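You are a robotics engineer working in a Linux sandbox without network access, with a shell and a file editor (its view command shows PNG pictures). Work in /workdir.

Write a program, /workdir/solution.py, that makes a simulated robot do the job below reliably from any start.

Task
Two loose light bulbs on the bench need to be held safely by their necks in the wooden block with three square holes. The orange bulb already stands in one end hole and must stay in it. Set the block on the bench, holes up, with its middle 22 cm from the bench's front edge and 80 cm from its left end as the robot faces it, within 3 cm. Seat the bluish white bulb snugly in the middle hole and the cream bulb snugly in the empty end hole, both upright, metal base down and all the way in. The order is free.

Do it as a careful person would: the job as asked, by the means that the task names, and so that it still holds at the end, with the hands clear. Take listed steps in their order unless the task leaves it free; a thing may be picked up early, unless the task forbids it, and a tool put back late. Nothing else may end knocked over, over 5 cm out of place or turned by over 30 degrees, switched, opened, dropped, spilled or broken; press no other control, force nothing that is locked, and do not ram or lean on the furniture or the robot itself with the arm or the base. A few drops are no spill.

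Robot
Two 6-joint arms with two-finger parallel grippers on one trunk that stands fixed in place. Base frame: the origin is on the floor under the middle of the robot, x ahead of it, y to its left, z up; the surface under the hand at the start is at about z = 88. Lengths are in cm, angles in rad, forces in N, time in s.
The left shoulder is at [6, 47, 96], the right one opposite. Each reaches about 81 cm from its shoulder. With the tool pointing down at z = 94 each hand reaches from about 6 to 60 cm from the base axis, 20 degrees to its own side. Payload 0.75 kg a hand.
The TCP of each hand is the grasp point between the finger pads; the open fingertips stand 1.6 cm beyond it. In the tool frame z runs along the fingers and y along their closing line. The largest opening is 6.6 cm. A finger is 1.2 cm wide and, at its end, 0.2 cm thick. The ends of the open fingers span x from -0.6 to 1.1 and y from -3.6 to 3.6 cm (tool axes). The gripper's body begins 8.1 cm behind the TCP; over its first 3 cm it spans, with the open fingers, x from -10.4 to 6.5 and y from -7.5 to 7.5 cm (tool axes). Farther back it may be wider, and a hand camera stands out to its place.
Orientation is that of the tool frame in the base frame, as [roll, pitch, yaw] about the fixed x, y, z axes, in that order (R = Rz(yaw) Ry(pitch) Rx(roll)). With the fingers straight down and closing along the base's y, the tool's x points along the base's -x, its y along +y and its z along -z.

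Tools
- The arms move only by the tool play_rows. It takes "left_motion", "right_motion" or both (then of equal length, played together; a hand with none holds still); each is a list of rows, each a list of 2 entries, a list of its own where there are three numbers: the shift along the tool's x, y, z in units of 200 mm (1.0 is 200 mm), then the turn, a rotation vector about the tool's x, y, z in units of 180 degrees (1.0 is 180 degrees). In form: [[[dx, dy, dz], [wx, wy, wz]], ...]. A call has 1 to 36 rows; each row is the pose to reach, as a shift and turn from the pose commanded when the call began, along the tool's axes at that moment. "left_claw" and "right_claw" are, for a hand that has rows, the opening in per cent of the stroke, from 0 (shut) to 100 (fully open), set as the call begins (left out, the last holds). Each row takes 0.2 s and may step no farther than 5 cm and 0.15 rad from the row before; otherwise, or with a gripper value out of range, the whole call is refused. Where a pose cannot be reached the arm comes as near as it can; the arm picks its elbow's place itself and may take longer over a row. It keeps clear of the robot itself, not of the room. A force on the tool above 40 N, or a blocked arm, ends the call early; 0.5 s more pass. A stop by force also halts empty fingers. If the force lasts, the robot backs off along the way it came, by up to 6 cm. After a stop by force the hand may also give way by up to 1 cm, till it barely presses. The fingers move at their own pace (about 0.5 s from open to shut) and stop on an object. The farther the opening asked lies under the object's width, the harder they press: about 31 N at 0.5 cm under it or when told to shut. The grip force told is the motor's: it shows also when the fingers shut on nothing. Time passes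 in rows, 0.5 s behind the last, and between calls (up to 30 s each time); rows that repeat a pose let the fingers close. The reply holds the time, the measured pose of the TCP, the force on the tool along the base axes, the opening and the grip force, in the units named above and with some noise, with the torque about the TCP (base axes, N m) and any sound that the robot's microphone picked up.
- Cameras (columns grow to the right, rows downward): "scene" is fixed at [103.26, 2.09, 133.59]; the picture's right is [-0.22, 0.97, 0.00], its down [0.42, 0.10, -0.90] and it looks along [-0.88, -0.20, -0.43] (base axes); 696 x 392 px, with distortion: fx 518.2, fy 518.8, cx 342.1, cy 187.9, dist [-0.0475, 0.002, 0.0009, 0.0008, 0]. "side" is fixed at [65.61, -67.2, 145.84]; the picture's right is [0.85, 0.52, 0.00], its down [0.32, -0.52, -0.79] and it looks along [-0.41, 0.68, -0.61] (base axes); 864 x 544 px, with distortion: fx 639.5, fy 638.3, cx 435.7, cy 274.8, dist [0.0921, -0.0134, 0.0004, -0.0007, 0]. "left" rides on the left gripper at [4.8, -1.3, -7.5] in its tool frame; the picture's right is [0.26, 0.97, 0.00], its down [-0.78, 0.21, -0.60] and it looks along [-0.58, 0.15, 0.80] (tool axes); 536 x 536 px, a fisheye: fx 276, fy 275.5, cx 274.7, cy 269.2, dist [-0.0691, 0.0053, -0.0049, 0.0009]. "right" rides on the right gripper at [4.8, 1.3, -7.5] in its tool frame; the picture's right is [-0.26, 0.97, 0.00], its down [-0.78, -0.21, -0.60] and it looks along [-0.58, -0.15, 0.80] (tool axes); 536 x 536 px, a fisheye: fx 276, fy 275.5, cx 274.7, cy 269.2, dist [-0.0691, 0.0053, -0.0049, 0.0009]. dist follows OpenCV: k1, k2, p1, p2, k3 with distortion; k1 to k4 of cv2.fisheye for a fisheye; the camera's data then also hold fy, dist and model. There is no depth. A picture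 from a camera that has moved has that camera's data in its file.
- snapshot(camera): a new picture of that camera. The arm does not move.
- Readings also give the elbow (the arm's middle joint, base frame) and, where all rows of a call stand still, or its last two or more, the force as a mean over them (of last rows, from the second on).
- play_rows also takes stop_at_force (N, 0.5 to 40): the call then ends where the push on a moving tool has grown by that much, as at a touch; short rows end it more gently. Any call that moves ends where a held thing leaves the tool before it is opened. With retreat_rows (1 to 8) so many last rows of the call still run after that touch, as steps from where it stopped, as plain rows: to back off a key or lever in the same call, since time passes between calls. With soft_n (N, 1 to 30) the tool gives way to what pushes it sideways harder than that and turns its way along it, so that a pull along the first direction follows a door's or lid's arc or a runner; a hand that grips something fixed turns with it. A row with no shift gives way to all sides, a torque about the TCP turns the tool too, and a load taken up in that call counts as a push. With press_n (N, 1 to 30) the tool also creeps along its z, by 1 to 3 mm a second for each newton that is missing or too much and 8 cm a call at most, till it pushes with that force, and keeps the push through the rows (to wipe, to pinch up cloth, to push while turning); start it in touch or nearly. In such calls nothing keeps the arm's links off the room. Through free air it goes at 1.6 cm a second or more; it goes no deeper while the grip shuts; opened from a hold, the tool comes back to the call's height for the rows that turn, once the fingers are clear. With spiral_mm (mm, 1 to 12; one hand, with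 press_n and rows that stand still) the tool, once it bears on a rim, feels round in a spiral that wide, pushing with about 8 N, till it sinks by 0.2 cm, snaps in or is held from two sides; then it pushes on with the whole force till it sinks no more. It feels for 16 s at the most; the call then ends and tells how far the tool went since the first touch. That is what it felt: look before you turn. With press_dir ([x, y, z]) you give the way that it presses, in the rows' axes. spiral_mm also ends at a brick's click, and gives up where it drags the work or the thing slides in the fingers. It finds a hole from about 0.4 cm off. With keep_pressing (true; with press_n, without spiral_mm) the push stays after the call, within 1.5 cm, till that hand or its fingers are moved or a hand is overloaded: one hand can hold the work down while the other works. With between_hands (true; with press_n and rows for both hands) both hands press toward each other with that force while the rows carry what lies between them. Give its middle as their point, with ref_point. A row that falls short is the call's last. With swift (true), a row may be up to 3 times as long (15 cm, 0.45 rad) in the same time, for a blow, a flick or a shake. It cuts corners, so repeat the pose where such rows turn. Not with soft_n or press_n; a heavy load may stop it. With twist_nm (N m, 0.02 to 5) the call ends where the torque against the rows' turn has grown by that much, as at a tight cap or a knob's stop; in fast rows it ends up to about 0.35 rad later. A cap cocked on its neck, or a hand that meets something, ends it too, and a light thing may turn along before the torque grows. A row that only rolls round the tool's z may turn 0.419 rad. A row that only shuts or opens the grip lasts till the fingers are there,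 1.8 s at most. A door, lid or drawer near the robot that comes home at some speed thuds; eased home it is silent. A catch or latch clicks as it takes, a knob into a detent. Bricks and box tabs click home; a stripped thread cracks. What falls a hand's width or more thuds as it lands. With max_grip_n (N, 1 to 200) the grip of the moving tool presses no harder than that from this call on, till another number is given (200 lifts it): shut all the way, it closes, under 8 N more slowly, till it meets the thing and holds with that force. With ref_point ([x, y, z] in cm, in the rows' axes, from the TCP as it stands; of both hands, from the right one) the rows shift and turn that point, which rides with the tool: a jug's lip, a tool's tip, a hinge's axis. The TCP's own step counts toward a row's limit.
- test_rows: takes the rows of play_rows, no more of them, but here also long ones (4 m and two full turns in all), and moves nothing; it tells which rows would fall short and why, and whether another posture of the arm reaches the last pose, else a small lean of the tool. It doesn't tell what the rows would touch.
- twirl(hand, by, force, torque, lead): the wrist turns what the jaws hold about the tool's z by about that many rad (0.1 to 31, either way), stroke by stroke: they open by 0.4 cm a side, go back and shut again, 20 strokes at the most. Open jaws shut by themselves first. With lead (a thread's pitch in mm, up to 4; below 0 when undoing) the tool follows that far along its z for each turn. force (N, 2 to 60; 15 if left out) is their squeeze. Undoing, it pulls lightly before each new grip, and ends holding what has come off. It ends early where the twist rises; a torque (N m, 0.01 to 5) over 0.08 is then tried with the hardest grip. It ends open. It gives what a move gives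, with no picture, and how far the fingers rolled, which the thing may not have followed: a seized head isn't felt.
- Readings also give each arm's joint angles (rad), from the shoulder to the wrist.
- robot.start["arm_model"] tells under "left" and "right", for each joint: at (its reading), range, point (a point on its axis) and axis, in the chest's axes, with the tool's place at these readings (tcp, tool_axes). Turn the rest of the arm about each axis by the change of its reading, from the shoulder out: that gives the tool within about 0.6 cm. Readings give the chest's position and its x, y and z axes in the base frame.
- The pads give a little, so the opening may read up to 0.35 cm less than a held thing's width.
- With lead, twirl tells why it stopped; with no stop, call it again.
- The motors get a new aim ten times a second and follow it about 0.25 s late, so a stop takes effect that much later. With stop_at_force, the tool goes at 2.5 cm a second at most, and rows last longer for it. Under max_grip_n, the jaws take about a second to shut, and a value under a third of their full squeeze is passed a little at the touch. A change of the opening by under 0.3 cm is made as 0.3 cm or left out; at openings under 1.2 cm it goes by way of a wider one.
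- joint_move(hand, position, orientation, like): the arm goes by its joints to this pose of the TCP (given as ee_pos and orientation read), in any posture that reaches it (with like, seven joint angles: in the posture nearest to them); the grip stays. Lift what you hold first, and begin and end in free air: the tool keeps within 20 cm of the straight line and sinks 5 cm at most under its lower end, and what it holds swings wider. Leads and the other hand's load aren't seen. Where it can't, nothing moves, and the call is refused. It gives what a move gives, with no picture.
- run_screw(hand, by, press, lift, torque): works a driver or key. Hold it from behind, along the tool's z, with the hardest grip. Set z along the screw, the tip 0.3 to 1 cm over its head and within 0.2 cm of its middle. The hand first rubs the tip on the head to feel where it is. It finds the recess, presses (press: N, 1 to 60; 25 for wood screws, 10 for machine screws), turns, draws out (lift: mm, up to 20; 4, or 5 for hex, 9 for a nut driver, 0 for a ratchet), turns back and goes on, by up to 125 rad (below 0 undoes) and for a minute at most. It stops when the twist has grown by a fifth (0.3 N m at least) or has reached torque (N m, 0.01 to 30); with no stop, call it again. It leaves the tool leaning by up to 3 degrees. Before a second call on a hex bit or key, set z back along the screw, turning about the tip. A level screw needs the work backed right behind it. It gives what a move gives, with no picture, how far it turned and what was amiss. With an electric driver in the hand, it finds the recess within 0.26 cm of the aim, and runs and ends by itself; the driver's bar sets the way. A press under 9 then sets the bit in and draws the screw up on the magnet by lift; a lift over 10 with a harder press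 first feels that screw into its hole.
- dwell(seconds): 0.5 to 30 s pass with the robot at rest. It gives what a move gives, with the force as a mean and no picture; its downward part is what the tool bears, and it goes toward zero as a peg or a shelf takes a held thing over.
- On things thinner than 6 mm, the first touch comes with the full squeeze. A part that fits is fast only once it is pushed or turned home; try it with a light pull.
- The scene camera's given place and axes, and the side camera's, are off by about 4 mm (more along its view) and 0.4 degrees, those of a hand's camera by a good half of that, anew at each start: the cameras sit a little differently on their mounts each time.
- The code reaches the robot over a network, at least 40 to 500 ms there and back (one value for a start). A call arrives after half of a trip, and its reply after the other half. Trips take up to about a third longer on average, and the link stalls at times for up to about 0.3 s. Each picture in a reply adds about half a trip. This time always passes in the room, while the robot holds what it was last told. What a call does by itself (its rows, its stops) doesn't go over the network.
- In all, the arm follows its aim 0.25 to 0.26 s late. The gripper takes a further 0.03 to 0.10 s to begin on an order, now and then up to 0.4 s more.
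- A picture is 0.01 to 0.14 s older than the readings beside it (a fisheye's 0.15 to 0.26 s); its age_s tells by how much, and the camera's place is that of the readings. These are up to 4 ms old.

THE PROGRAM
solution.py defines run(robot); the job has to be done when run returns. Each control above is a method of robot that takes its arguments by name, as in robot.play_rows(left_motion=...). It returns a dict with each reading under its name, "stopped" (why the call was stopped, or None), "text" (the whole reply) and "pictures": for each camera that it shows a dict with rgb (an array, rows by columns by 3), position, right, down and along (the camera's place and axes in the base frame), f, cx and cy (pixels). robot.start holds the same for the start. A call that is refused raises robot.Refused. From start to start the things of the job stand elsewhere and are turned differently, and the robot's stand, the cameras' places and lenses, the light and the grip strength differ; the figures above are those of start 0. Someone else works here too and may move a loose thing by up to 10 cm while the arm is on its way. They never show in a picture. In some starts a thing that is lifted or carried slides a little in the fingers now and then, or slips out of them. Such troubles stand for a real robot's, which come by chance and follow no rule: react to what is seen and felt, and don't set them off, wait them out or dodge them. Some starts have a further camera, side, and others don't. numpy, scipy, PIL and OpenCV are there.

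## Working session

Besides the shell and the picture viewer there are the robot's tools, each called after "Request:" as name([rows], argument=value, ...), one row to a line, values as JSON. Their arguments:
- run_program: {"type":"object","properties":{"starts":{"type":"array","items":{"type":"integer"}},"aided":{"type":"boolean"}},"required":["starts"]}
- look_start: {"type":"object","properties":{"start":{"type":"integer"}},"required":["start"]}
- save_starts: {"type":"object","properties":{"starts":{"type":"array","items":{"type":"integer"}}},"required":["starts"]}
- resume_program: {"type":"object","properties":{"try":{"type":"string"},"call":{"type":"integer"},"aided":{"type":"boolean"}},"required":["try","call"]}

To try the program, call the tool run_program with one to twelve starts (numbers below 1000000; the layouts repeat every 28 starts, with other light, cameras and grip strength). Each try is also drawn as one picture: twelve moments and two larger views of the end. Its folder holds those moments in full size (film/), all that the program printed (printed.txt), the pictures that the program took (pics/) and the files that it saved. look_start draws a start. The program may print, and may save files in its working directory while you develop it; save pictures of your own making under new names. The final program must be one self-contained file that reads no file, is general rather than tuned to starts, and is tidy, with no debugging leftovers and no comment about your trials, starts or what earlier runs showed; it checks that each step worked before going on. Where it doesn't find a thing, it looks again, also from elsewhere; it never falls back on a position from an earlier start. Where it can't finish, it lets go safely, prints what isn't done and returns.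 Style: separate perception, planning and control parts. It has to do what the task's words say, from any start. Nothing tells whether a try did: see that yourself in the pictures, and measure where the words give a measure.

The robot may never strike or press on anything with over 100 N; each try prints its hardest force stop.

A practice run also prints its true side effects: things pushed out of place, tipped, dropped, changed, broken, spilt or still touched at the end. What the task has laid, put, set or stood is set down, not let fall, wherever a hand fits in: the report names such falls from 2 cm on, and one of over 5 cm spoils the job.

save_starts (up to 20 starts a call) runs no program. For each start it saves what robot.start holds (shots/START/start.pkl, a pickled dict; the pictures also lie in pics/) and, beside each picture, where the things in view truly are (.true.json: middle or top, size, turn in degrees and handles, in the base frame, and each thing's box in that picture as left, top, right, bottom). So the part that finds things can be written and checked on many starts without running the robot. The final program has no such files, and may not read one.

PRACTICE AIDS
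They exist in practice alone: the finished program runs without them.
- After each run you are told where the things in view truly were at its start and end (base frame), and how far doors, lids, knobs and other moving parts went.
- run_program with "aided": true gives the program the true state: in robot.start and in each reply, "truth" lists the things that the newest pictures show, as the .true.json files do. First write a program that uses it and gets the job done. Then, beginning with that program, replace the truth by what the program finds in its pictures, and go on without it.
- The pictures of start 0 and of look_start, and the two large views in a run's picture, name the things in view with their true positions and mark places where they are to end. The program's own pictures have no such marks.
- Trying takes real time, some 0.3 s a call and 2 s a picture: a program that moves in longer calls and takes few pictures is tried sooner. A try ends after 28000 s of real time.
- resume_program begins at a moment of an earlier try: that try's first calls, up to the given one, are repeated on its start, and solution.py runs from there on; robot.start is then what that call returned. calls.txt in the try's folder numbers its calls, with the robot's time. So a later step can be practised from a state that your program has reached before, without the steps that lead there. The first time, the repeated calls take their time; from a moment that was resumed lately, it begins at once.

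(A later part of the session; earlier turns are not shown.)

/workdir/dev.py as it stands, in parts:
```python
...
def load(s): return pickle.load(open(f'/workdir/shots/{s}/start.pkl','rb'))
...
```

```bash
cd /workdir; ls runs/012_start0; cut -c1-230 runs/012_start4/log.txt | sed 's/ F\[.*//' | head -90
```

```text
calls.txt
film
film.png
log.pkl
log.txt
pics
printed.txt
solution.py
states.pkl
[  0     0] mount {'left': '[-0.20 -0.11 0.33]', 'right': '[0.10 0.10 -0.13]'}
[  0     0]   look scene 5.1s bl[43.8 -7.1 89.4]y90e[0.4 0.3 0.0]+0 or[43.8 0.9 93.8]e[0.4 0.3 0.0] bl[38.6 14.3 93.3]e[0.4 0.3 0.0] cr[34.1 -13.2 93.3]e[0.3 0.2 0.0] 
[  0     0]   look side 1.4s bl[44.0 -7.5 89.4]y90e[0.6 -0.1 0.0]+0 or[43.9 0.5 93.8]e[0.5 -0.1 0.0] bl[38.7 14.0 93.3]e[0.5 -0.0 0.0] cr[34.4 -13.5 93.3]e[0.6 -0.1 0.0] 
[  3    14]    moved left [33.5 19.2 107.5] az-46 tilt30 miss[0.02 0.04 0.06]
[  4    14]   look left 7.3s bl[43.8 -7.8 89.4]y90e[0.4 -0.4 0.0]+0 bl[38.4 13.6 93.3]e[0.2 -0.4 0.0]  J[1.6 -0.1 0.0 -3.3 0.9 0.3] flex[0.0 0.1 -0.0]
[  6    25]    moved left [23.1 17.2 114.3] az-52 tilt22 miss[0.05 -0.14 -0.03]
[  7    25]  edge front ('[25.3 5.0 88.0]', '0.1')
[  7    25]   look left 1.1s or[43.7 0.2 93.8]e[0.3 -0.4 0.0] bl[38.3 13.6 93.3]e[0.1 -0.4 0.0] cr[34.1 -13.9 93.3]e[0.3 -0.5 0.0]  J[1.4 -0.1 0.1 -3.0 1.2 -0.2] flex[0.0 0.1 -0.1]
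[  9    30]    moved left [23.7 8.1 104.1] az-52 tilt11 miss[0.01 0.07 0.14]
[ 10    30]  edge front ('[25.2 5.0 88.0]', '0.3')
[ 10    30]   look left 0.4s bl[43.7 -7.8 89.4]y90e[0.3 -0.4 0.0]+0 bl[38.2 13.7 93.3]e[0.0 -0.3 0.0] cr[34.0 -13.8 93.3]e[0.2 -0.4 0.0]  J[1.7 -0.1 0.2 -3.3 1.5 0.1] flex[0.1 0.0 0.0]
[ 13    41]    moved left [20.9 77.1 116.2] az77 tilt12 miss[-0.01 -0.11 0.02]
[ 14    41]  edge corner ('[24.3 95.9 88.0]', '0.3')
[ 14    41]   look left 0.3s   J[1.6 -0.1 0.2 -3.2 1.5 0.0] flex[0.0 0.0 0.0]
[ 16    45]    moved left [21.9 89.2 104.0] az75 tilt22 miss[0.06 -0.13 0.24]
[ 17    45]  edge corner ('[24.0 95.4 88.0]', '0.5')
[ 17    45]   look left 0.1s   J[1.6 -0.1 0.3 -3.2 1.7 -0.0] flex[0.0 0.0 0.0]
[ 17    45] GOAL [47.1 15.7 88.0] 0.8
[ 17    45] PLAN 2.5s right bluish c3.4 take [38.4 13.9 95.9] az48 tilt55 to [43.6 -7.7 96.3] | right cream c2.2 take [34.1 -13.5 95.8] az72 tilt35 to [43.7 -15.7 96.3] | left block c2.6 take [43.6 1.5 90.8] az-90 tilt51 to [47.1 
[ 17    45] LIFT_BULB
[ 17    45] TAKE
[ 21    60]    moved right [34.4 9.8 103.7] az48 tilt55 miss[0.18 -0.19 0.19]
[ 22    60]   look right 0.7s or[43.7 0.3 93.8]e[0.3 -0.3 0.0] bl[38.3 13.8 93.3]e[0.1 -0.2 0.0]  J[0.4 0.2 -0.1 -0.8 -0.1 -0.2] flex[-0.0 -0.0 0.1]
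[ 24    63]    moved right [35.0 9.5 99.5] az48 tilt54 miss[-0.05 0.13 0.10]
[ 25    63]   look right 0.7s or[43.6 0.3 93.8]e[0.2 -0.3 0.0] bl[38.3 13.8 93.3]e[0.1 -0.2 0.0]  J[0.3 0.3 -0.2 -0.7 -0.3 -0.5] flex[-0.0 -0.1 0.0]
[ 28    68]    moved right [36.7 11.5 97.5] az48 tilt54 miss[0.04 0.04 0.20]
[ 29    68]   look right 0.1s bl[38.3 13.8 93.3]e[0.1 -0.2 0.0]  J[0.3 0.2 -0.2 -0.7 -0.4 -0.5] flex[-0.0 -0.0 0.0]
[ 31    70]    moved right [37.9 12.8 96.7] az48 tilt54 miss[-0.04 -0.01 -0.07]
[ 33    73]    moved right [38.9 13.9 95.6] az47 tilt54 miss[-0.13 0.01 -0.01]
[ 34    75]    jaws right 5.32
[ 35    75]   look right 0.1s bl[38.4 13.8 93.4]e[0.1 -0.2 0.1]  J[0.3 0.2 -0.2 -0.7 -0.4 -0.5] flex[-0.0 -0.0 0.0] inhand[0.21 -0.04 -0.35] ax[-0.82 -0.00 -0.57]
[ 37    78]    moved right [39.0 14.0 97.0] az47 tilt54 miss[-0.03 -0.04 -0.23]
[ 38    78]   look right 0.1s bl[38.5 13.8 94.8]e[0.1 -0.2 0.0]  J[0.3 0.2 -0.2 -0.7 -0.4 -0.5] flex[-0.0 -0.0 0.0] inhand[0.19 -0.07 -0.36] ax[-0.82 -0.00 -0.57]
[ 38    78] PLAN 0.9s right bluish c2.3 take None to [43.7 -7.7 96.3] | right cream c2.2 take [34.1 -13.5 95.8] az72 tilt35 to [43.7 -15.7 96.3] | left block c2.6 take [43.6 1.5 90.8] az-90 tilt51 to [47.1 15.8 88.0]
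[ 38    78] PUT_BULB
[ 40    84]    moved right [39.0 14.1 108.8] az48 tilt55 miss[-0.10 -0.01 -0.33]
[ 41    84]   look right 0.1s bl[38.6 13.8 106.6]e[-0.0 -0.2 0.0]L1  J[0.3 0.2 -0.2 -0.7 -0.4 -0.5] flex[-0.0 -0.0 0.0] inhand[0.20 -0.04 -0.34] ax[-0.82 -0.00 -0.57]
[ 43    88]    moved right [41.0 4.3 109.6] az73 tilt55 miss[0.10 0.05 0.04]
[ 44    88]   look right 0.1s bl[40.7 3.9 107.2]e[0.0 -0.1 0.1]  J[0.3 0.2 -0.2 -0.7 -0.4 -0.5] flex[-0.0 -0.0 0.0] inhand[0.20 -0.04 -0.37] ax[-0.82 0.00 -0.57]
[ 46    92]    moved right [43.5 -6.4 109.7] az100 tilt56 miss[-0.14 0.03 0.18]
[ 47    92]   look right 0.9s bl[43.7 -7.6 89.4]y90e[0.3 -0.2 0.0]+0 or[43.6 0.4 93.8]e[0.2 -0.2 0.0] bl[43.6 -6.9 106.9]e[0.1 -0.3 0.1]  J[0.3 0.2 -0.3 -1.0 -0.6 -0.2] flex[0.0 -0.1 -0.0] inhand[0.20 0.01 -0.36] ax[-0.82 0.00 -0.
[ 49    98]    moved right [43.5 -7.2 100.2] az102 tilt56 miss[0.12 -0.05 0.01]
[ 50    98]   look right 0.2s bl[43.6 -7.6 89.4]y90e[0.2 -0.2 0.0]+0 bl[43.5 -7.6 97.3]e[0.2 -0.2 -0.0]L1  J[0.3 0.2 -0.2 -1.0 -0.5 -0.3] flex[0.0 -0.0 -0.1] inhand[0.21 -0.03 -0.36] ax[-0.83 -0.00 -0.56]
[ 51    99]    moved right [43.5 -7.2 99.9] az102 tilt57 miss[0.05 -0.06 -0.01]
[ 52    99]   look right 0.3s bl[43.6 -7.6 89.4]y90e[0.2 -0.2 0.0]+0 bl[43.6 -7.5 97.0]e[0.2 -0.1 0.0]L1  J[0.3 0.2 -0.2 -1.0 -0.5 -0.3] flex[0.0 0.0 -0.1] inhand[0.19 -0.02 -0.35] ax[-0.83 -0.00 -0.56]
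[ 54   102]    moved right [43.7 -7.3 99.1] az102 tilt57 miss[-0.07 0.00 0.10]
[ 55   103]    moved right [43.6 -7.3 98.3] az102 tilt57 miss[0.01 0.04 -0.06]
[ 56   103]   look right 0.3s bl[43.6 -7.6 89.4]y90e[0.2 -0.2 0.0]+0 bl[43.6 -7.7 95.4]l1e[0.2 -0.2 0.0]L1  J[0.3 0.2 -0.2 -1.1 -0.6 -0.3] flex[0.0 0.0 -0.1] inhand[0.18 -0.00 -0.34] ax[-0.83 -0.00 -0.55]
[ 58   105]    moved right [43.7 -7.2 97.2] az102 tilt58 miss[-0.03 -0.05 -0.00]
[ 60   106]   look right 0.3s bl[43.6 -7.6 89.4]y90e[0.2 -0.2 0.0]+0 bl[43.8 -7.7 93.9]l2e[0.2 -0.2 0.1]L1  J[0.3 0.2 -0.2 -1.1 -0.6 -0.3] flex[0.0 -0.0 -0.0] inhand[0.13 -0.01 -0.32] ax[-0.85 -0.00 -0.53]
[ 60   106] LET_GO
[ 61   110]    jaws right 6.61
[ 63   113]   look right 0.3s bl[43.6 -7.6 89.4]y90e[0.2 -0.2 0.0]-0 bl[43.6 -7.6 93.8]e[-0.0 -0.2 0.0] cr[34.0 -13.6 93.3]e[0.2 -0.2 0.0]  J[0.4 0.2 -0.2 -1.1 -0.6 -0.1] flex[0.1 -0.0 -0.1]
[ 64   113]   look scene 1.3s bl[43.6 -7.6 89.4]y90e[0.2 -0.2 0.0]+0 or[43.6 0.4 93.8]e[0.2 -0.2 0.0] bl[43.6 -7.6 93.8]e[0.0 -0.2 0.0] cr[34.0 -13.7 93.3]e[0.2 -0.3 0.0] 
[ 64   113] PLAN 0.6s right cream c2.2 take [34.1 -13.4 95.8] az72 tilt35 to [43.6 -15.6 96.3] | left block c2.6 take [43.6 1.6 90.8] az-90 tilt51 to [47.1 15.7 88.0]
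[ 64   113] LIFT_BULB
[ 64   113] TAKE
[ 66   119]    moved right [32.7 -17.1 104.3] az73 tilt35 miss[0.04 -0.03 -0.09]
[ 67   119]   look right 1.6s bl[43.6 -7.6 89.4]y90e[0.2 -0.2 0.0]+0 or[43.6 0.4 93.8]e[0.2 -0.2 0.0] bl[43.6 -7.6 93.8]e[-0.0 -0.2 0.0] cr[34.0 -13.6 93.3]e[0.2 -0.2 0.0]  J[0.4 0.2 -0.2 -1.2 -0.6 -0.1] flex[0.1 -0.1 -0.0]
[ 69   123]    moved right [32.7 -17.0 101.6] az73 tilt35 miss[0.00 0.03 0.01]
[ 70   123]   look right 1.5s bl[43.6 -7.6 89.4]y90e[0.2 -0.2 0.0]+0 or[43.6 0.4 93.8]e[0.2 -0.2 0.0] bl[43.6 -7.6 93.8]e[-0.0 -0.2 0.0] cr[33.9 -13.6 93.3]e[0.1 -0.2 0.0]  J[0.4 0.2 -0.2 -1.2 -0.5 -0.1] flex[0.0 -0.1 0.0]
[ 73   128]    moved right [33.3 -15.2 98.8] az74 tilt35 miss[0.04 -0.09 0.14]
[ 74   128]   look right 0.2s bl[43.6 -7.5 89.4]y90e[0.2 -0.1 0.0]+0 cr[33.9 -13.6 93.3]e[0.1 -0.2 0.0]  J[0.4 0.2 -0.2 -1.2 -0.5 -0.1] flex[0.0 -0.1 0.0]
[ 76   131]    moved right [33.7 -14.1 97.3] az73 tilt35 miss[0.01 -0.09 -0.06]
[ 77   132]    moved right [34.0 -13.2 95.8] az73 tilt35 miss[0.05 0.04 -0.01]
[ 78   135]    jaws right 5.4
[ 79   135]   look right 0.3s bl[43.6 -7.6 89.4]y90e[0.2 -0.2 0.0]+0 cr[34.0 -13.5 93.3]e[0.2 -0.1 -0.0]  J[0.4 0.2 -0.2 -1.2 -0.5 -0.1] flex[0.0 -0.1 0.0] inhand[0.22 -0.06 -0.16] ax[-0.58 -0.00 -0.81]
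[ 81   137]    moved right [34.1 -13.2 97.1] az73 tilt35 miss[-0.06 0.04 -0.07]
[ 82   137]   look right 0.3s bl[43.6 -7.6 89.4]y90e[0.2 -0.2 0.0]+0 cr[34.0 -13.6 94.6]l1e[0.1 -0.2 0.0]  J[0.4 0.2 -0.2 -1.2 -0.5 -0.1] flex[0.0 -0.1 0.0] inhand[0.20 -0.08 -0.20] ax[-0.59 -0.01 -0.81]
[ 82   137] PLAN 0.3s right cream c2.1 take None to [43.6 -15.6 96.3] | left block c2.6 take [43.6 1.6 90.8] az-90 tilt51 to [47.1 15.7 88.0]
[ 82   137] PUT_BULB
[ 84   142]    moved right [38.3 -13.8 100.2] az67 tilt36 miss[-0.02 0.05 -0.05]
[ 85   142]   look right 0.3s bl[43.6 -7.5 89.4]y90e[0.2 -0.1 0.0]+0 cr[38.3 -14.2 97.7]e[0.2 -0.2 0.0]L1  J[0.4 0.2 -0.2 -1.2 -0.5 -0.1] flex[0.1 -0.1 0.0] inhand[0.19 -0.04 -0.18] ax[-0.58 -0.00 -0.81]
[ 87   146]    moved right [43.7 -15.3 99.7] az61 tilt36 miss[-0.04 0.03 0.15]
[ 88   146]   look right 0.3s bl[43.5 -7.6 89.4]y90e[0.1 -0.2 0.0]+0 cr[43.7 -15.5 97.1]e[0.2 -0.1 -0.1]L1  J[0.4 0.2 -0.2 -1.2 -0.5 -0.0] flex[0.1 -0.0 -0.1] inhand[0.21 -0.04 -0.14] ax[-0.59 -0.00 -0.81]
[ 91   150]    moved right [43.6 -15.3 99.6] az61 tilt36 miss[-0.01 -0.04 0.06]
[ 92   150]   look right 0.3s bl[43.5 -7.6 89.4]y90e[0.1 -0.2 0.0]+0 cr[43.6 -15.5 97.0]e[0.3 -0.1 -0.1]L1  J[0.4 0.2 -0.2 -1.2 -0.5 -0.1] flex[0.1 -0.0 -0.1] inhand[0.18 -0.02 -0.19] ax[-0.59 -0.00 -0.81]
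[ 94   152]    moved right [43.6 -15.4 98.9] az61 tilt36 miss[-0.08 0.05 -0.06]
[ 96   154]    moved right [43.5 -15.3 97.7] az61 tilt36 miss[0.06 -0.01 0.14]
[ 97   154]   look right 0.2s bl[43.5 -7.6 89.4]y90e[0.1 -0.2 0.0]+0 cr[43.5 -15.5 95.2]l1e[0.2 -0.0 -0.0]L1  J[0.4 0.2 -0.2 -1.2 -0.5 -0.0] flex[0.1 0.0 -0.0] inhand[0.17 -0.05 -0.13] ax[-0.60 -0.00 -0.80]
[ 99   157]    moved right [43.6 -15.5 96.9] az61 tilt37 miss[-0.07 0.05 0.04]
[101   158]   look right 0.1s bl[43.5 -7.6 89.4]y90e[0.1 -0.2 0.0]+0 cr[43.6 -15.7 93.8]e[0.2 -0.1 0.0]L2  J[0.4 0.2 -0.2 -1.2 -0.5 -0.0] flex[0.1 -0.0 0.0] inhand[0.18 -0.02 -0.15] ax[-0.60 -0.00 -0.80]
[101   158] LET_GO
[102   161]    jaws right 6.61
[104   164]   look right 1.2s bl[43.5 -7.6 89.4]y90e[0.1 -0.2 0.0]+0 bl[43.5 -7.6 93.8]e[-0.1 -0.2 0.0] cr[43.6 -15.6 93.8]e[0.1 -0.2 0.0]  J[0.4 0.2 -0.2 -1.2 -0.5 -0.0] flex[0.1 -0.0 0.0]
[105   164]   look scene 1.3s bl[43.5 -7.6 89.4]y90e[0.1 -0.2 0.0]+0 or[43.5 0.4 93.8]e[0.1 -0.2 0.0] bl[43.5 -7.6 93.8]e[-0.1 -0.2 0.0] cr[43.6 -15.6 93.8]e[0.1 -0.2 0.0] 
[105   164] PLAN 0.3s left block c2.6 take [43.5 1.6 90.8] az-90 tilt51 to [47.1 15.7 88.0]
[105   164] DRAG_BLOCK
[105   164] TAKE
[108   176]    moved left [43.1 6.3 103.4] az-88 tilt49 miss[-0.00 0.19 -0.13]
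```

```bash
cd /workdir; cat > summ.py <<'EOF'
"""one line per run: python3 summ.py 'glob'"""
import sys,glob,pickle,re,numpy as np
for d in sorted(glob.glob('/workdir/runs/'+sys.argv[1]),key=lambda d:(d.split('/')[-1][:3],int(d.split('start')[1]))):
    try: L=pickle.load(open(d+'/log.pkl','rb'))
    except Exception: print(d,'no log'); continue
    txt=open(d+'/log.txt').read(); T={}; hi={}
    for name,kw,r in L:
        for t in r.get('truth') or []:
            T[t['name']]=t
            if t['name'] in('daylight bulb','warm white bulb'): hi[t['name'][0]]=max(hi.get(t['name'][0],0),t['centre'][2]-93.3)
    out=d.split('/')[-1]+f" t{L[-1][2].get('time_s',0):.0f}"
    if T:
        b=T['bulb holding block']; top=T['repair bench top']['top']; e=np.array(b['centre'][:2])-(top[0]-16,top[1]+10)
        out+=f" goal{np.round(e,1).tolist()} yaw{b['yaw']:.0f} z{[T[n]['centre'][2] for n in('daylight bulb','warm white bulb','amber bulb')]} hi{[round(v) for v in hi.values()]}"
    steps=''.join({'LIFT_BULB':'L','PUT_BULB':'P','DRAG_BLOCK':'D','CHECK_RESULT':'C','PUT_ASIDE':'A','GIVE_UP':'G','RECOVER':'!'}[m] for m in re.findall(r'\] (LIFT_BULB|PUT_BULB|DRAG_BLOCK|CHECK_RESULT|PUT_ASIDE|GIVE_UP|RECOVER)',txt))
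    print(out,steps)
    for m in re.findall(r'\[ *(\d+) +\d+\] +(TROUBLE|HEARD|REACH|REFUSED|Traceback) ?(.*)',txt): print('     ',m[0],m[1][0],m[2][:110])
EOF
python3 summ.py '012_*'
```

```text
012_start0 t0 goal[0.2, -0.2] yaw91 z[93.8, 93.8, 93.8] hi[5, 4] LPL!DL!LPC
      68 T elsewhere than planned for: cream
      95 T elsewhere than planned for: cream
012_start4 t0 goal[0.1, 0.7] yaw90 z[93.8, 93.8, 93.8] hi[14, 5] LPLPDC
```

Request:
run_program(starts=[5,6,7,8,9,10,11,12], aided=true)

```text
start 5: the program ran to its end; ended at 417 s after 213 calls; force stops 0; side effects: none; picture: runs/013_start5/film.png
truly, at the start (base frame, cm): bulb holding block middle [48.8, -20.8, 89.4], turned 90.0 degrees; repair bench top top [63.0, -15.0, 88.0], turned -90.0 degrees; daylight bulb middle [42.4, 10.8, 93.3], turned -9.0 degrees; middle bulb block hole top [48.8, -20.8, 88.5], turned 90.0 degrees; warm white bulb middle [34.6, -27.5, 93.3], turned -18.0 degrees; right bulb block hole top [48.8, -28.8, 88.5], turned 90.0 degrees; amber bulb middle [48.8, -12.8, 93.8], turned 90.0 degrees; cable lug middle [60.0, -23.5, 88.6], turned 99.0 degrees; cartridge fuse middle [59.0, 2.9, 89.0], turned 78.0 degrees; cartridge fuse middle [60.0, -7.1, 89.0], turned 98.0 degrees; sleeved wire splice middle [62.5, -47.0, 88.3], turned 85.0 degrees; battery drawer middle [41.9, -15.0, 75.7], slid to 0.0 (shut 0.0, open 36.0); cable lug middle [64.5, -22.3, 88.6], turned 92.0 degrees; voltage test pen middle [58.5, 19.2, 88.8], turned -90.0 degrees; voltage test pen switch middle [58.5, 24.1, 89.9], turned to -20.0 degrees (shut -20.0, open 20.0); sleeved wire splice middle [67.0, -48.0, 88.3], turned 94.0 degrees
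truly, at the end (base frame, cm): bulb holding block middle [47.4, -6.1, 89.4], turned 90.0 degrees; repair bench top top [63.0, -15.0, 88.0], turned -90.0 degrees; daylight bulb middle [47.4, -6.1, 93.8], turned 64.0 degrees; middle bulb block hole top [47.4, -6.1, 88.5], turned 90.0 degrees; warm white bulb middle [47.5, -14.1, 93.8], turned 52.0 degrees; right bulb block hole top [47.4, -14.1, 88.5], turned 90.0 degrees; penlight cell middle [40.0, 51.0, 88.6], turned 170.0 degrees; remote battery bay spring contact middle [41.6, 58.0, 90.8], slid to -0.0 (shut 0.0, open 0.8); guest room remote middle [44.0, 58.0, 89.2], turned -90.0 degrees; guest room remote power key middle [50.8, 58.0, 89.9], slid to -0.0 (shut 0.0, open 0.3); guest room smoke alarm test key middle [58.5, 45.0, 91.1], slid to -0.0 (shut 0.0, open 0.3); remote tester switch middle [47.2, 67.5, 91.9], turned to -20.0 degrees (shut -20.0, open 20.0); sponge middle [36.0, 69.5, 89.6]; smoke alarm battery bay spring contact middle [63.2, 42.5, 92.1], slid to -0.0 (shut 0.0, open 0.6); guest room smoke alarm middle [62.0, 45.0, 89.9], turned -90.0 degrees; sleeved wire splice middle [62.5, -47.0, 88.3], turned 85.0 degrees
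truly, parts that move: battery drawer slides from 0 (shut) to 360 (open) mm: 0 at the start, 0 to 0 on the way, 0 at the end; voltage test pen switch turns from -20 (shut) to 20 (open) degrees: -20 at the start, -20 to -20 on the way, -20 at the end; fuse tester switch turns from -20 (shut) to 20 (open) degrees: -20 at the start, -20 to -20 on the way, -20 at the end; guest room hair dryer reset key slides from 0 (shut) to 3 (open) mm: -0 at the start, -0 to -0 on the way, -0 at the end; guest room smoke alarm test key slides from 0 (shut) to 3 (open) mm: -0 at the start, -0 to -0 on the way, -0 at the end; remote battery bay spring contact slides from 0 (shut) to 8 (open) mm: -0 at the start, -0 to -0 on the way, -0 at the end; guest room remote power key slides from 0 (shut) to 3 (open) mm: -0 at the start, -0 to -0 on the way, -0 at the end; smoke alarm battery bay spring contact slides from 0 (shut) to 6 (open) mm: -0 at the start, -0 to -0 on the way, -0 at the end
Planning anew: not seen where expected: bluish.
Planning anew: the bulb has slid in the fingers.
Done: the bulbs are seated and the block is at its place.

start 6: the program ran to its end; ended at 337 s after 175 calls; force stops 0; side effects: none; picture: runs/013_start6/film.png
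truly, at the start (base frame, cm): bulb holding block middle [56.4, -25.5, 89.4], turned 90.0 degrees; daylight bulb middle [52.6, 16.3, 93.3], turned -157.0 degrees; middle bulb block hole top [56.4, -25.5, 88.5], turned 90.0 degrees; warm white bulb middle [44.5, -27.5, 93.3], turned 55.0 degrees; right bulb block hole top [56.4, -33.5, 88.5], turned 90.0 degrees; amber bulb middle [56.4, -17.5, 93.8], turned 90.0 degrees; cable lug middle [69.4, -26.4, 88.6], turned 99.0 degrees; battery drawer middle [46.9, -15.0, 75.7], slid to 0.0 (shut 0.0, open 36.0); sleeved wire splice middle [67.5, -47.0, 88.3], turned 85.0 degrees; cable lug middle [73.9, -25.2, 88.6], turned 92.0 degrees; cartridge fuse middle [69.4, -10.0, 89.0], turned 98.0 degrees; sleeved wire splice middle [72.0, -48.0, 88.3], turned 94.0 degrees; cable lug middle [78.4, -24.0, 88.6], turned 85.0 degrees; cartridge fuse middle [68.4, 0.0, 89.0], turned 78.0 degrees; fuse tester switch middle [76.9, -10.5, 91.5], turned to -20.0 degrees (shut -20.0, open 20.0)
truly, at the end (base frame, cm): bulb holding block middle [52.2, -4.8, 89.4], turned 91.0 degrees; daylight bulb middle [52.3, -4.9, 93.8], turned -175.0 degrees; middle bulb block hole top [52.2, -4.8, 88.5], turned 91.0 degrees; warm white bulb middle [52.2, -12.8, 93.8], turned 67.0 degrees; right bulb block hole top [52.3, -12.8, 88.5], turned 91.0 degrees; penlight cell middle [45.0, 51.0, 88.6], turned 170.0 degrees; guest room remote middle [49.0, 58.0, 89.2], turned -90.0 degrees; guest room remote power key middle [55.8, 58.0, 89.9], slid to -0.0 (shut 0.0, open 0.3); sponge middle [41.0, 69.5, 89.6]; guest room smoke alarm test key middle [63.5, 45.0, 91.1], slid to -0.0 (shut 0.0, open 0.3); remote tester switch middle [52.2, 67.5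, 91.9], turned to -20.0 degrees (shut -20.0, open 20.0); smoke alarm battery bay spring contact middle [68.2, 42.5, 92.1], slid to -0.0 (shut 0.0, open 0.6); guest room smoke alarm middle [67.0, 45.0, 89.9], turned -90.0 degrees; remote tester middle [55.0, 69.0, 89.7], turned -90.0 degrees; sleeved wire splice middle [67.5, -47.0, 88.3], turned 85.0 degrees; brass pipe cap middle [63.0, 67.0, 89.2], turned 150.0 degrees
truly, parts that move: battery drawer slides from 0 (shut) to 360 (open) mm: 0 at the start, 0 to 0 on the way, 0 at the end; fuse tester switch turns from -20 (shut) to 20 (open) degrees: -20 at the start, -20 to -20 on the way, -20 at the end; voltage test pen switch turns from -20 (shut) to 20 (open) degrees: -20 at the start, -20 to -20 on the way, -20 at the end; guest room smoke alarm test key slides from 0 (shut) to 3 (open) mm: -0 at the start, -0 to -0 on the way, -0 at the end; guest room hair dryer reset key slides from 0 (shut) to 3 (open) mm: -0 at the start, -0 to -0 on the way, -0 at the end; smoke alarm battery bay spring contact slides from 0 (shut) to 6 (open) mm: -0 at the start, -0 to -0 on the way, -0 at the end; hand tool drawer slides from 0 (shut) to 360 (open) mm: 0 at the start, 0 to 0 on the way, 0 at the end; guest room remote power key slides from 0 (shut) to 3 (open) mm: -0 at the start, -0 to -0 on the way, -0 at the end
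Done: the bulbs are seated and the block is at its place.

start 7: the program ran to its end; ended at 866 s after 465 calls; force stops 0; side effects: none; picture: runs/013_start7/film.png
truly, at the start (base frame, cm): bulb holding block middle [60.2, -22.6, 89.4], turned 90.0 degrees; repair bench top top [68.0, -5.0, 88.0], turned -90.0 degrees; daylight bulb middle [41.5, 7.7, 93.3], turned -79.0 degrees; middle bulb block hole top [60.2, -22.6, 88.5], turned 90.0 degrees; warm white bulb middle [44.4, -29.7, 93.3], turned -140.0 degrees; right bulb block hole top [60.2, -30.6, 88.5], turned 90.0 degrees; amber bulb middle [60.2, -14.6, 93.8], turned 90.0 degrees; battery drawer middle [46.9, -5.0, 75.7], slid to 0.0 (shut 0.0, open 36.0); cartridge fuse middle [67.6, 10.0, 89.0], turned 78.0 degrees; cartridge fuse middle [68.6, 0.0, 89.0], turned 98.0 degrees
truly, at the end (base frame, cm): bulb holding block middle [52.5, 4.8, 89.4], turned 89.0 degrees; repair bench top top [68.0, -5.0, 88.0], turned -90.0 degrees; daylight bulb middle [52.6, 4.7, 93.8], turned 169.0 degrees; middle bulb block hole top [52.5, 4.8, 88.5], turned 89.0 degrees; warm white bulb middle [52.5, -3.4, 93.8], turned -172.0 degrees; right bulb block hole top [52.4, -3.2, 88.5], turned 89.0 degrees; penlight cell middle [45.0, 61.0, 88.6], turned 170.0 degrees; guest room remote middle [49.0, 68.0, 89.2], turned -90.0 degrees; left hinge screw head middle [34.0, -75.5, 93.5], turned to 0.0 degrees (shut 0.0, open 360.0); guest room smoke alarm test key middle [63.5, 55.0, 91.1], slid to -0.0 (shut 0.0, open 0.3); left hinge screw middle [34.0, -75.5, 92.2], slid to 0.0 (shut 0.0, open 1.6); amber bulb middle [52.7, 12.8, 93.8], turned 89.0 degrees; hand tool drawer middle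 [46.9, 51.0, 75.7], slid to 0.0 (shut 0.0, open 36.0); smoke alarm battery bay spring contact middle [68.2, 52.5, 92.1], slid to -0.0 (shut 0.0, open 0.6); dead battery tub middle [59.7, -66.5, 91.8], turned 90.0 degrees; sleeved wire splice middle [67.5, -37.0, 88.3], turned 85.0 degrees
truly, parts that move: battery drawer slides from 0 (shut) to 360 (open) mm: 0 at the start, 0 to 0 on the way, 0 at the end; left hinge screw head turns from 0 (shut) to 360 (open) degrees: 0 at the start, 0 to 0 on the way, 0 at the end; terminal drawer slides from 0 (shut) to 360 (open) mm: 0 at the start, 0 to 0 on the way, 0 at the end; middle hinge screw head turns from 0 (shut) to 360 (open) degrees: 0 at the start, 0 to 0 on the way, 0 at the end; middle hinge screw slides from 0 (shut) to 16 (open) mm: 0 at the start, 0 to 0 on the way, 0 at the end; voltage test pen switch turns from -20 (shut) to 20 (open) degrees: -20 at the start, -20 to -20 on the way, -20 at the end; hand tool drawer slides from 0 (shut) to 360 (open) mm: 0 at the start, 0 to 0 on the way, 0 at the end; guest room smoke alarm test key slides from 0 (shut) to 3 (open) mm: -0 at the start, -0 to -0 on the way, -0 at the end
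Planning anew: not seen where expected: bluish.
Planning anew: there is no way to reach the things.
Done: the bulbs are seated and the block is at its place.

start 8: the program ran to its end; ended at 239 s after 130 calls; force stops 0; side effects: none; picture: runs/013_start8/film.png
truly, at the start (base frame, cm): bulb holding block middle [50.6, -15.0, 89.4], turned 90.0 degrees; repair bench top top [68.0, -15.0, 88.0], turned -90.0 degrees; daylight bulb middle [41.7, -1.4, 93.3], turned -7.0 degrees; middle bulb block hole top [50.6, -15.0, 88.5], turned 90.0 degrees; warm white bulb middle [48.8, -33.3, 93.3], turned -109.0 degrees; right bulb block hole top [50.6, -23.0, 88.5], turned 90.0 degrees; penlight cell middle [45.0, 51.0, 88.6], turned 170.0 degrees; remote battery bay spring contact middle [46.6, 58.0, 90.8], slid to -0.0 (shut 0.0, open 0.8); guest room remote middle [49.0, 58.0, 89.2], turned -90.0 degrees; amber bulb middle [50.6, -7.0, 93.8], turned 90.0 degrees; sponge middle [41.0, 69.5, 89.6]; guest room remote power key middle [55.8, 58.0, 89.9], slid to -0.0 (shut 0.0, open 0.3); remote tester switch middle [52.2, 67.5, 91.9], turned to -20.0 degrees (shut -20.0, open 20.0); cable lug middle [62.7, -26.4, 88.6], turned 99.0 degrees; guest room smoke alarm test key middle [63.5, 45.0, 91.1], slid to -0.0 (shut 0.0, open 0.3); remote tester middle [55.0, 69.0, 89.7], turned -90.0 degrees
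truly, at the end (base frame, cm): bulb holding block middle [52.5, -5.3, 89.4], turned 90.0 degrees; repair bench top top [68.0, -15.0, 88.0], turned -90.0 degrees; daylight bulb middle [52.5, -5.4, 93.8], turned -1.0 degrees; middle bulb block hole top [52.5, -5.3, 88.5], turned 90.0 degrees; warm white bulb middle [52.3, -13.2, 93.8], turned -91.0 degrees; right bulb block hole top [52.5, -13.3, 88.5], turned 90.0 degrees; penlight cell middle [45.0, 51.0, 88.6], turned 170.0 degrees; remote battery bay spring contact middle [46.6, 58.0, 90.8], slid to -0.0 (shut 0.0, open 0.8); guest room remote middle [49.0, 58.0, 89.2], turned -90.0 degrees; guest room remote power key middle [55.8, 58.0, 89.9], slid to -0.0 (shut 0.0, open 0.3); guest room smoke alarm test key middle [63.5, 45.0, 91.1], slid to -0.0 (shut 0.0, open 0.3); sponge middle [41.0, 69.5, 89.6]; remote tester switch middle [52.2, 67.5, 91.9], turned to -20.0 degrees (shut -20.0, open 20.0); cable lug middle [62.7, -26.4, 88.6], turned 99.0 degrees; guest room smoke alarm middle [67.0, 45.0, 89.9], turned -90.0 degrees; voltage test pen switch middle [61.2, 21.2, 89.9], turned to -20.0 degrees (shut -20.0, open 20.0)
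truly, parts that move: remote battery bay spring contact slides from 0 (shut) to 8 (open) mm: -0 at the start, -0 to -0 on the way, -0 at the end; guest room remote power key slides from 0 (shut) to 3 (open) mm: -0 at the start, -0 to -0 on the way, -0 at the end; remote tester switch turns from -20 (shut) to 20 (open) degrees: -20 at the start, -20 to -20 on the way, -20 at the end; guest room smoke alarm test key slides from 0 (shut) to 3 (open) mm: -0 at the start, -0 to -0 on the way, -0 at the end; voltage test pen switch turns from -20 (shut) to 20 (open) degrees: -20 at the start, -20 to -20 on the way, -20 at the end; battery drawer slides from 0 (shut) to 360 (open) mm: 0 at the start, 0 to 0 on the way, 0 at the end; fuse tester switch turns from -20 (shut) to 20 (open) degrees: -20 at the start, -20 to -20 on the way, -20 at the end; hand tool drawer slides from 0 (shut) to 360 (open) mm: 0 at the start, 0 to 0 on the way, 0 at the end
Done: the bulbs are seated and the block is at its place.

start 9: the program ran to its end; ended at 257 s after 138 calls; force stops 0; side effects: none; picture: runs/013_start9/film.png
truly, at the start (base frame, cm): bulb holding block middle [41.8, -14.9, 89.4], turned 90.0 degrees; repair bench top top [63.0, -15.0, 88.0], turned -90.0 degrees; daylight bulb middle [31.6, 5.9, 93.3], turned -10.0 degrees; middle bulb block hole top [41.8, -14.9, 88.5], turned 90.0 degrees; warm white bulb middle [27.6, -27.1, 93.3], turned -154.0 degrees; right bulb block hole top [41.8, -22.9, 88.5], turned 90.0 degrees; penlight cell middle [40.0, 51.0, 88.6], turned 170.0 degrees; remote battery bay spring contact middle [41.6, 58.0, 90.8], slid to -0.0 (shut 0.0, open 0.8); guest room remote middle [44.0, 58.0, 89.2], turned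 -90.0 degrees; guest room remote power key middle [50.8, 58.0, 89.9], slid to -0.0 (shut 0.0, open 0.3); guest room smoke alarm test key middle [58.5, 45.0, 91.1], slid to -0.0 (shut 0.0, open 0.3); guest room smoke alarm middle [62.0, 45.0, 89.9], turned -90.0 degrees; sponge middle [36.0, 69.5, 89.6]; smoke alarm battery bay spring contact middle [63.2, 42.5, 92.1], slid to -0.0 (shut 0.0, open 0.6); remote tester middle [50.0, 69.0, 89.7], turned -90.0 degrees; brass pipe cap middle [58.0, 67.0, 89.2], turned 150.0 degrees
truly, at the end (base frame, cm): bulb holding block middle [47.4, -5.3, 89.4], turned 90.0 degrees; repair bench top top [63.0, -15.0, 88.0], turned -90.0 degrees; daylight bulb middle [47.5, -5.2, 93.8], turned -28.0 degrees; middle bulb block hole top [47.4, -5.3, 88.5], turned 90.0 degrees; warm white bulb middle [47.3, -13.4, 93.8], turned -154.0 degrees; right bulb block hole top [47.4, -13.3, 88.5], turned 90.0 degrees; penlight cell middle [40.0, 51.0, 88.6], turned 170.0 degrees; remote battery bay spring contact middle [41.6, 58.0, 90.8], slid to -0.0 (shut 0.0, open 0.8); guest room remote middle [44.0, 58.0, 89.2], turned -90.0 degrees; guest room remote power key middle [50.8, 58.0, 89.9], slid to -0.0 (shut 0.0, open 0.3); guest room smoke alarm test key middle [58.5, 45.0, 91.1], slid to -0.0 (shut 0.0, open 0.3); cable lug middle [54.3, -26.4, 88.6], turned 99.0 degrees; smoke alarm battery bay spring contact middle [63.2, 42.5, 92.1], slid to -0.0 (shut 0.0, open 0.6); voltage test pen switch middle [52.8, 21.2, 89.9], turned to -20.0 degrees (shut -20.0, open 20.0); sponge middle [36.0, 69.5, 89.6]; guest room smoke alarm middle [62.0, 45.0, 89.9], turned -90.0 degrees
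truly, parts that move: remote battery bay spring contact slides from 0 (shut) to 8 (open) mm: -0 at the start, -0 to -0 on the way, -0 at the end; guest room remote power key slides from 0 (shut) to 3 (open) mm: -0 at the start, -0 to -0 on the way, -0 at the end; guest room smoke alarm test key slides from 0 (shut) to 3 (open) mm: -0 at the start, -0 to -0 on the way, -0 at the end; smoke alarm battery bay spring contact slides from 0 (shut) to 6 (open) mm: -0 at the start, -0 to -0 on the way, -0 at the end; voltage test pen switch turns from -20 (shut) to 20 (open) degrees: -20 at the start, -20 to -20 on the way, -20 at the end; battery drawer slides from 0 (shut) to 360 (open) mm: 0 at the start, 0 to 0 on the way, 0 at the end; remote tester switch turns from -20 (shut) to 20 (open) degrees: -20 at the start, -20 to -20 on the way, -20 at the end; fuse tester switch turns from -20 (shut) to 20 (open) degrees: -20 at the start, -20 to -20 on the way, -20 at the end
Done: the bulbs are seated and the block is at its place.

start 10: the program ran to its end; ended at 253 s after 141 calls; force stops 0; side effects: none; picture: runs/013_start10/film.png
truly, at the start (base frame, cm): bulb holding block middle [54.3, -17.6, 89.4], turned 90.0 degrees; repair bench top top [68.0, -10.0, 88.0], turned -90.0 degrees; daylight bulb middle [44.5, 14.3, 93.3], turned 8.0 degrees; middle bulb block hole top [54.3, -17.6, 88.5], turned 90.0 degrees; warm white bulb middle [40.9, -26.5, 93.3], turned 51.0 degrees; right bulb block hole top [54.3, -25.6, 88.5], turned 90.0 degrees; amber bulb middle [54.3, -9.6, 93.8], turned 90.0 degrees; battery drawer middle [46.9, -10.0, 75.7], slid to 0.0 (shut 0.0, open 36.0); cartridge fuse middle [67.2, 5.0, 89.0], turned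 78.0 degrees; cartridge fuse middle [68.2, -5.0, 89.0], turned 98.0 degrees
truly, at the end (base frame, cm): bulb holding block middle [51.8, -0.2, 89.4], turned 75.0 degrees; repair bench top top [68.0, -10.0, 88.0], turned -90.0 degrees; daylight bulb middle [51.9, -0.3, 93.8], turned 110.0 degrees; middle bulb block hole top [51.8, -0.2, 88.5], turned 75.0 degrees; warm white bulb middle [49.8, -8.0, 93.8], turned 116.0 degrees; right bulb block hole top [49.7, -8.0, 88.5], turned 75.0 degrees; penlight cell middle [45.0, 56.0, 88.6], turned 170.0 degrees; remote battery bay spring contact middle [46.6, 63.0, 90.8], slid to -0.0 (shut 0.0, open 0.8); guest room remote middle [49.0, 63.0, 89.2], turned -90.0 degrees; guest room remote power key middle [55.8, 63.0, 89.9], slid to -0.0 (shut 0.0, open 0.3); guest room smoke alarm test key middle [63.5, 50.0, 91.1], slid to -0.0 (shut 0.0, open 0.3); hand tool drawer middle [46.9, 46.0, 75.7], slid to 0.0 (shut 0.0, open 36.0); sponge middle [41.0, 74.5, 89.6]; remote tester switch middle [52.2, 72.5, 91.9], turned to -20.0 degrees (shut -20.0, open 20.0); smoke alarm battery bay spring contact middle [68.2, 47.5, 92.1], slid to -0.0 (shut 0.0, open 0.6); sleeved wire splice middle [67.5, -42.0, 88.3], turned 85.0 degrees
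truly, parts that move: battery drawer slides from 0 (shut) to 360 (open) mm: 0 at the start, 0 to 0 on the way, 0 at the end; left hinge screw head turns from 0 (shut) to 360 (open) degrees: 0 at the start, 0 to 0 on the way, 0 at the end; left hinge screw slides from 0 (shut) to 16 (open) mm: 0 at the start, 0 to 0 on the way, 0 at the end; voltage test pen switch turns from -20 (shut) to 20 (open) degrees: -20 at the start, -20 to -20 on the way, -20 at the end; hand tool drawer slides from 0 (shut) to 360 (open) mm: 0 at the start, 0 to 0 on the way, 0 at the end; guest room hair dryer reset key slides from 0 (shut) to 3 (open) mm: -0 at the start, -0 to -0 on the way, -0 at the end; remote battery bay spring contact slides from 0 (shut) to 8 (open) mm: -0 at the start, -0 to -0 on the way, -0 at the end; guest room remote power key slides from 0 (shut) to 3 (open) mm: -0 at the start, -0 to -0 on the way, -0 at the end
Done: the bulbs are seated and the block is at its place.

start 11: the program ran to its end; ended at 1158 s after 751 calls; force stops 0; side effects: none; picture: runs/013_start11/film.png
truly, at the start (base frame, cm): bulb holding block middle [59.8, -11.3, 89.4], turned 90.0 degrees; repair bench top top [73.0, -10.0, 88.0], turned -90.0 degrees; daylight bulb middle [42.2, 17.4, 93.3], turned 108.0 degrees; middle bulb block hole top [59.8, -11.3, 88.5], turned 90.0 degrees; warm white bulb middle [49.5, -17.1, 93.3], turned -174.0 degrees; right bulb block hole top [59.8, -19.3, 88.5], turned 90.0 degrees; amber bulb middle [59.8, -3.3, 93.8], turned 90.0 degrees; cartridge fuse middle [66.2, 5.0, 89.0], turned 78.0 degrees; battery drawer middle [51.9, -10.0, 75.7], slid to 0.0 (shut 0.0, open 36.0); voltage test pen middle [65.7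, 21.3, 88.8], turned -90.0 degrees
truly, at the end (base frame, cm): bulb holding block middle [46.9, 1.1, 89.4], turned 90.0 degrees; repair bench top top [73.0, -10.0, 88.0], turned -90.0 degrees; daylight bulb middle [45.3, 19.8, 93.3], turned 115.0 degrees; middle bulb block hole top [46.9, 1.1, 88.5], turned 90.0 degrees; warm white bulb middle [47.1, -7.0, 93.8], turned -132.0 degrees; right bulb block hole top [47.0, -6.9, 88.5], turned 90.0 degrees; penlight cell middle [50.0, 56.0, 88.6], turned 170.0 degrees; guest room remote middle [54.0, 63.0, 89.2], turned -90.0 degrees; amber bulb middle [46.9, 9.1, 93.8], turned 90.0 degrees; guest room remote power key middle [60.8, 63.0, 89.9], slid to -0.0 (shut 0.0, open 0.3); hand tool drawer middle [51.9, 46.0, 75.7], slid to 0.0 (shut 0.0, open 36.0); sponge middle [46.0, 74.5, 89.6]; guest room smoke alarm test key middle [68.5, 50.0, 91.1], slid to -0.0 (shut 0.0, open 0.3); voltage test pen switch middle [65.7, 26.2, 89.9], turned to -20.0 degrees (shut -20.0, open 20.0); remote tester switch middle [57.2, 72.5, 91.9], turned to -20.0 degrees (shut -20.0, open 20.0); left hinge screw head middle [39.0, -80.5, 93.5], turned to 0.0 degrees (shut 0.0, open 360.0)
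truly, parts that move: battery drawer slides from 0 (shut) to 360 (open) mm: 0 at the start, 0 to 0 on the way, 0 at the end; voltage test pen switch turns from -20 (shut) to 20 (open) degrees: -20 at the start, -20 to -20 on the way, -20 at the end; hand tool drawer slides from 0 (shut) to 360 (open) mm: 0 at the start, 0 to 0 on the way, 0 at the end; guest room remote power key slides from 0 (shut) to 3 (open) mm: -0 at the start, -0 to -0 on the way, -0 at the end; guest room smoke alarm test key slides from 0 (shut) to 3 (open) mm: -0 at the start, -0 to -0 on the way, -0 at the end; remote tester switch turns from -20 (shut) to 20 (open) degrees: -20 at the start, -20 to -20 on the way, -20 at the end; remote battery bay spring contact slides from 0 (shut) to 8 (open) mm: -0 at the start, -0 to -0 on the way, -0 at the end; fuse tester switch turns from -20 (shut) to 20 (open) degrees: -20 at the start, -20 to -20 on the way, -20 at the end
Not done, or not seen to be done: bluish, block.

start 12: the program ran to its end; ended at 238 s after 138 calls; force stops 0; side effects: none; picture: runs/013_start12/film.png
truly, at the start (base frame, cm): bulb holding block middle [47.8, 0.5, 89.4], turned 90.0 degrees; repair bench top top [63.0, 5.0, 88.0], turned -90.0 degrees; daylight bulb middle [33.0, 11.6, 93.3], turned 85.0 degrees; middle bulb block hole top [47.8, 0.5, 88.5], turned 90.0 degrees; warm white bulb middle [46.0, -19.3, 93.3], turned 150.0 degrees; right bulb block hole top [47.8, -7.5, 88.5], turned 90.0 degrees; amber bulb middle [47.8, 8.5, 93.8], turned 90.0 degrees; cable lug middle [57.7, -6.4, 88.6], turned 99.0 degrees; battery drawer middle [41.9, 5.0, 75.7], slid to 0.0 (shut 0.0, open 36.0); cartridge fuse middle [57.7,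 10.0, 89.0], turned 98.0 degrees; cartridge fuse middle [56.7, 20.0, 89.0], turned 78.0 degrees; cable lug middle [62.2, -5.2, 88.6], turned 92.0 degrees; sleeved wire splice middle [62.5, -27.0, 88.3], turned 85.0 degrees; fuse tester switch middle [65.2, 9.5, 91.5], turned to -20.0 degrees (shut -20.0, open 20.0); cable lug middle [66.7, -4.0, 88.6], turned 85.0 degrees; sleeved wire splice middle [67.0, -28.0, 88.3], turned 94.0 degrees
truly, at the end (base frame, cm): bulb holding block middle [47.3, 14.5, 89.4], turned 90.0 degrees; repair bench top top [63.0, 5.0, 88.0], turned -90.0 degrees; daylight bulb middle [47.2, 14.6, 93.8], turned 116.0 degrees; middle bulb block hole top [47.3, 14.5, 88.5], turned 90.0 degrees; warm white bulb middle [47.4, 6.5, 93.8], turned -143.0 degrees; right bulb block hole top [47.3, 6.5, 88.5], turned 90.0 degrees; amber bulb middle [47.2, 22.5, 93.8], turned 90.0 degrees; left hinge screw head middle [29.0, -65.5, 93.5], turned to 0.0 degrees (shut 0.0, open 360.0); left hinge screw middle [29.0, -65.5, 92.2], slid to 0.0 (shut 0.0, open 1.6); voltage test pen switch middle [56.2, 41.2, 89.9], turned to -20.0 degrees (shut -20.0, open 20.0); dead battery tub middle [54.7, -56.5, 91.8], turned 90.0 degrees; voltage test pen middle [56.2, 36.3, 88.8], turned -90.0 degrees; middle hinge screw head middle [29.0, -71.0, 93.5], turned to 0.0 degrees (shut 0.0, open 360.0); middle hinge screw middle [29.0, -71.0, 92.2], slid to 0.0 (shut 0.0, open 1.6); penlight cell middle [40.0, 71.0, 88.6], turned 170.0 degrees; terminal drawer middle [41.9, -51.0, 75.7], slid to 0.0 (shut 0.0, open 36.0)
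truly, parts that move: battery drawer slides from 0 (shut) to 360 (open) mm: 0 at the start, 0 to 0 on the way, 0 at the end; fuse tester switch turns from -20 (shut) to 20 (open) degrees: -20 at the start, -20 to -20 on the way, -20 at the end; left hinge screw head turns from 0 (shut) to 360 (open) degrees: 0 at the start, 0 to 0 on the way, 0 at the end; left hinge screw slides from 0 (shut) to 16 (open) mm: 0 at the start, 0 to 0 on the way, 0 at the end; middle hinge screw head turns from 0 (shut) to 360 (open) degrees: 0 at the start, 0 to 0 on the way, 0 at the end; middle hinge screw slides from 0 (shut) to 16 (open) mm: 0 at the start, 0 to 0 on the way, 0 at the end; terminal drawer slides from 0 (shut) to 360 (open) mm: 0 at the start, 0 to 0 on the way, 0 at the end; right hinge screw head turns from 0 (shut) to 360 (open) degrees: 0 at the start, 0 to 0 on the way, 0 at the end
Done: the bulbs are seated and the block is at its place.
```

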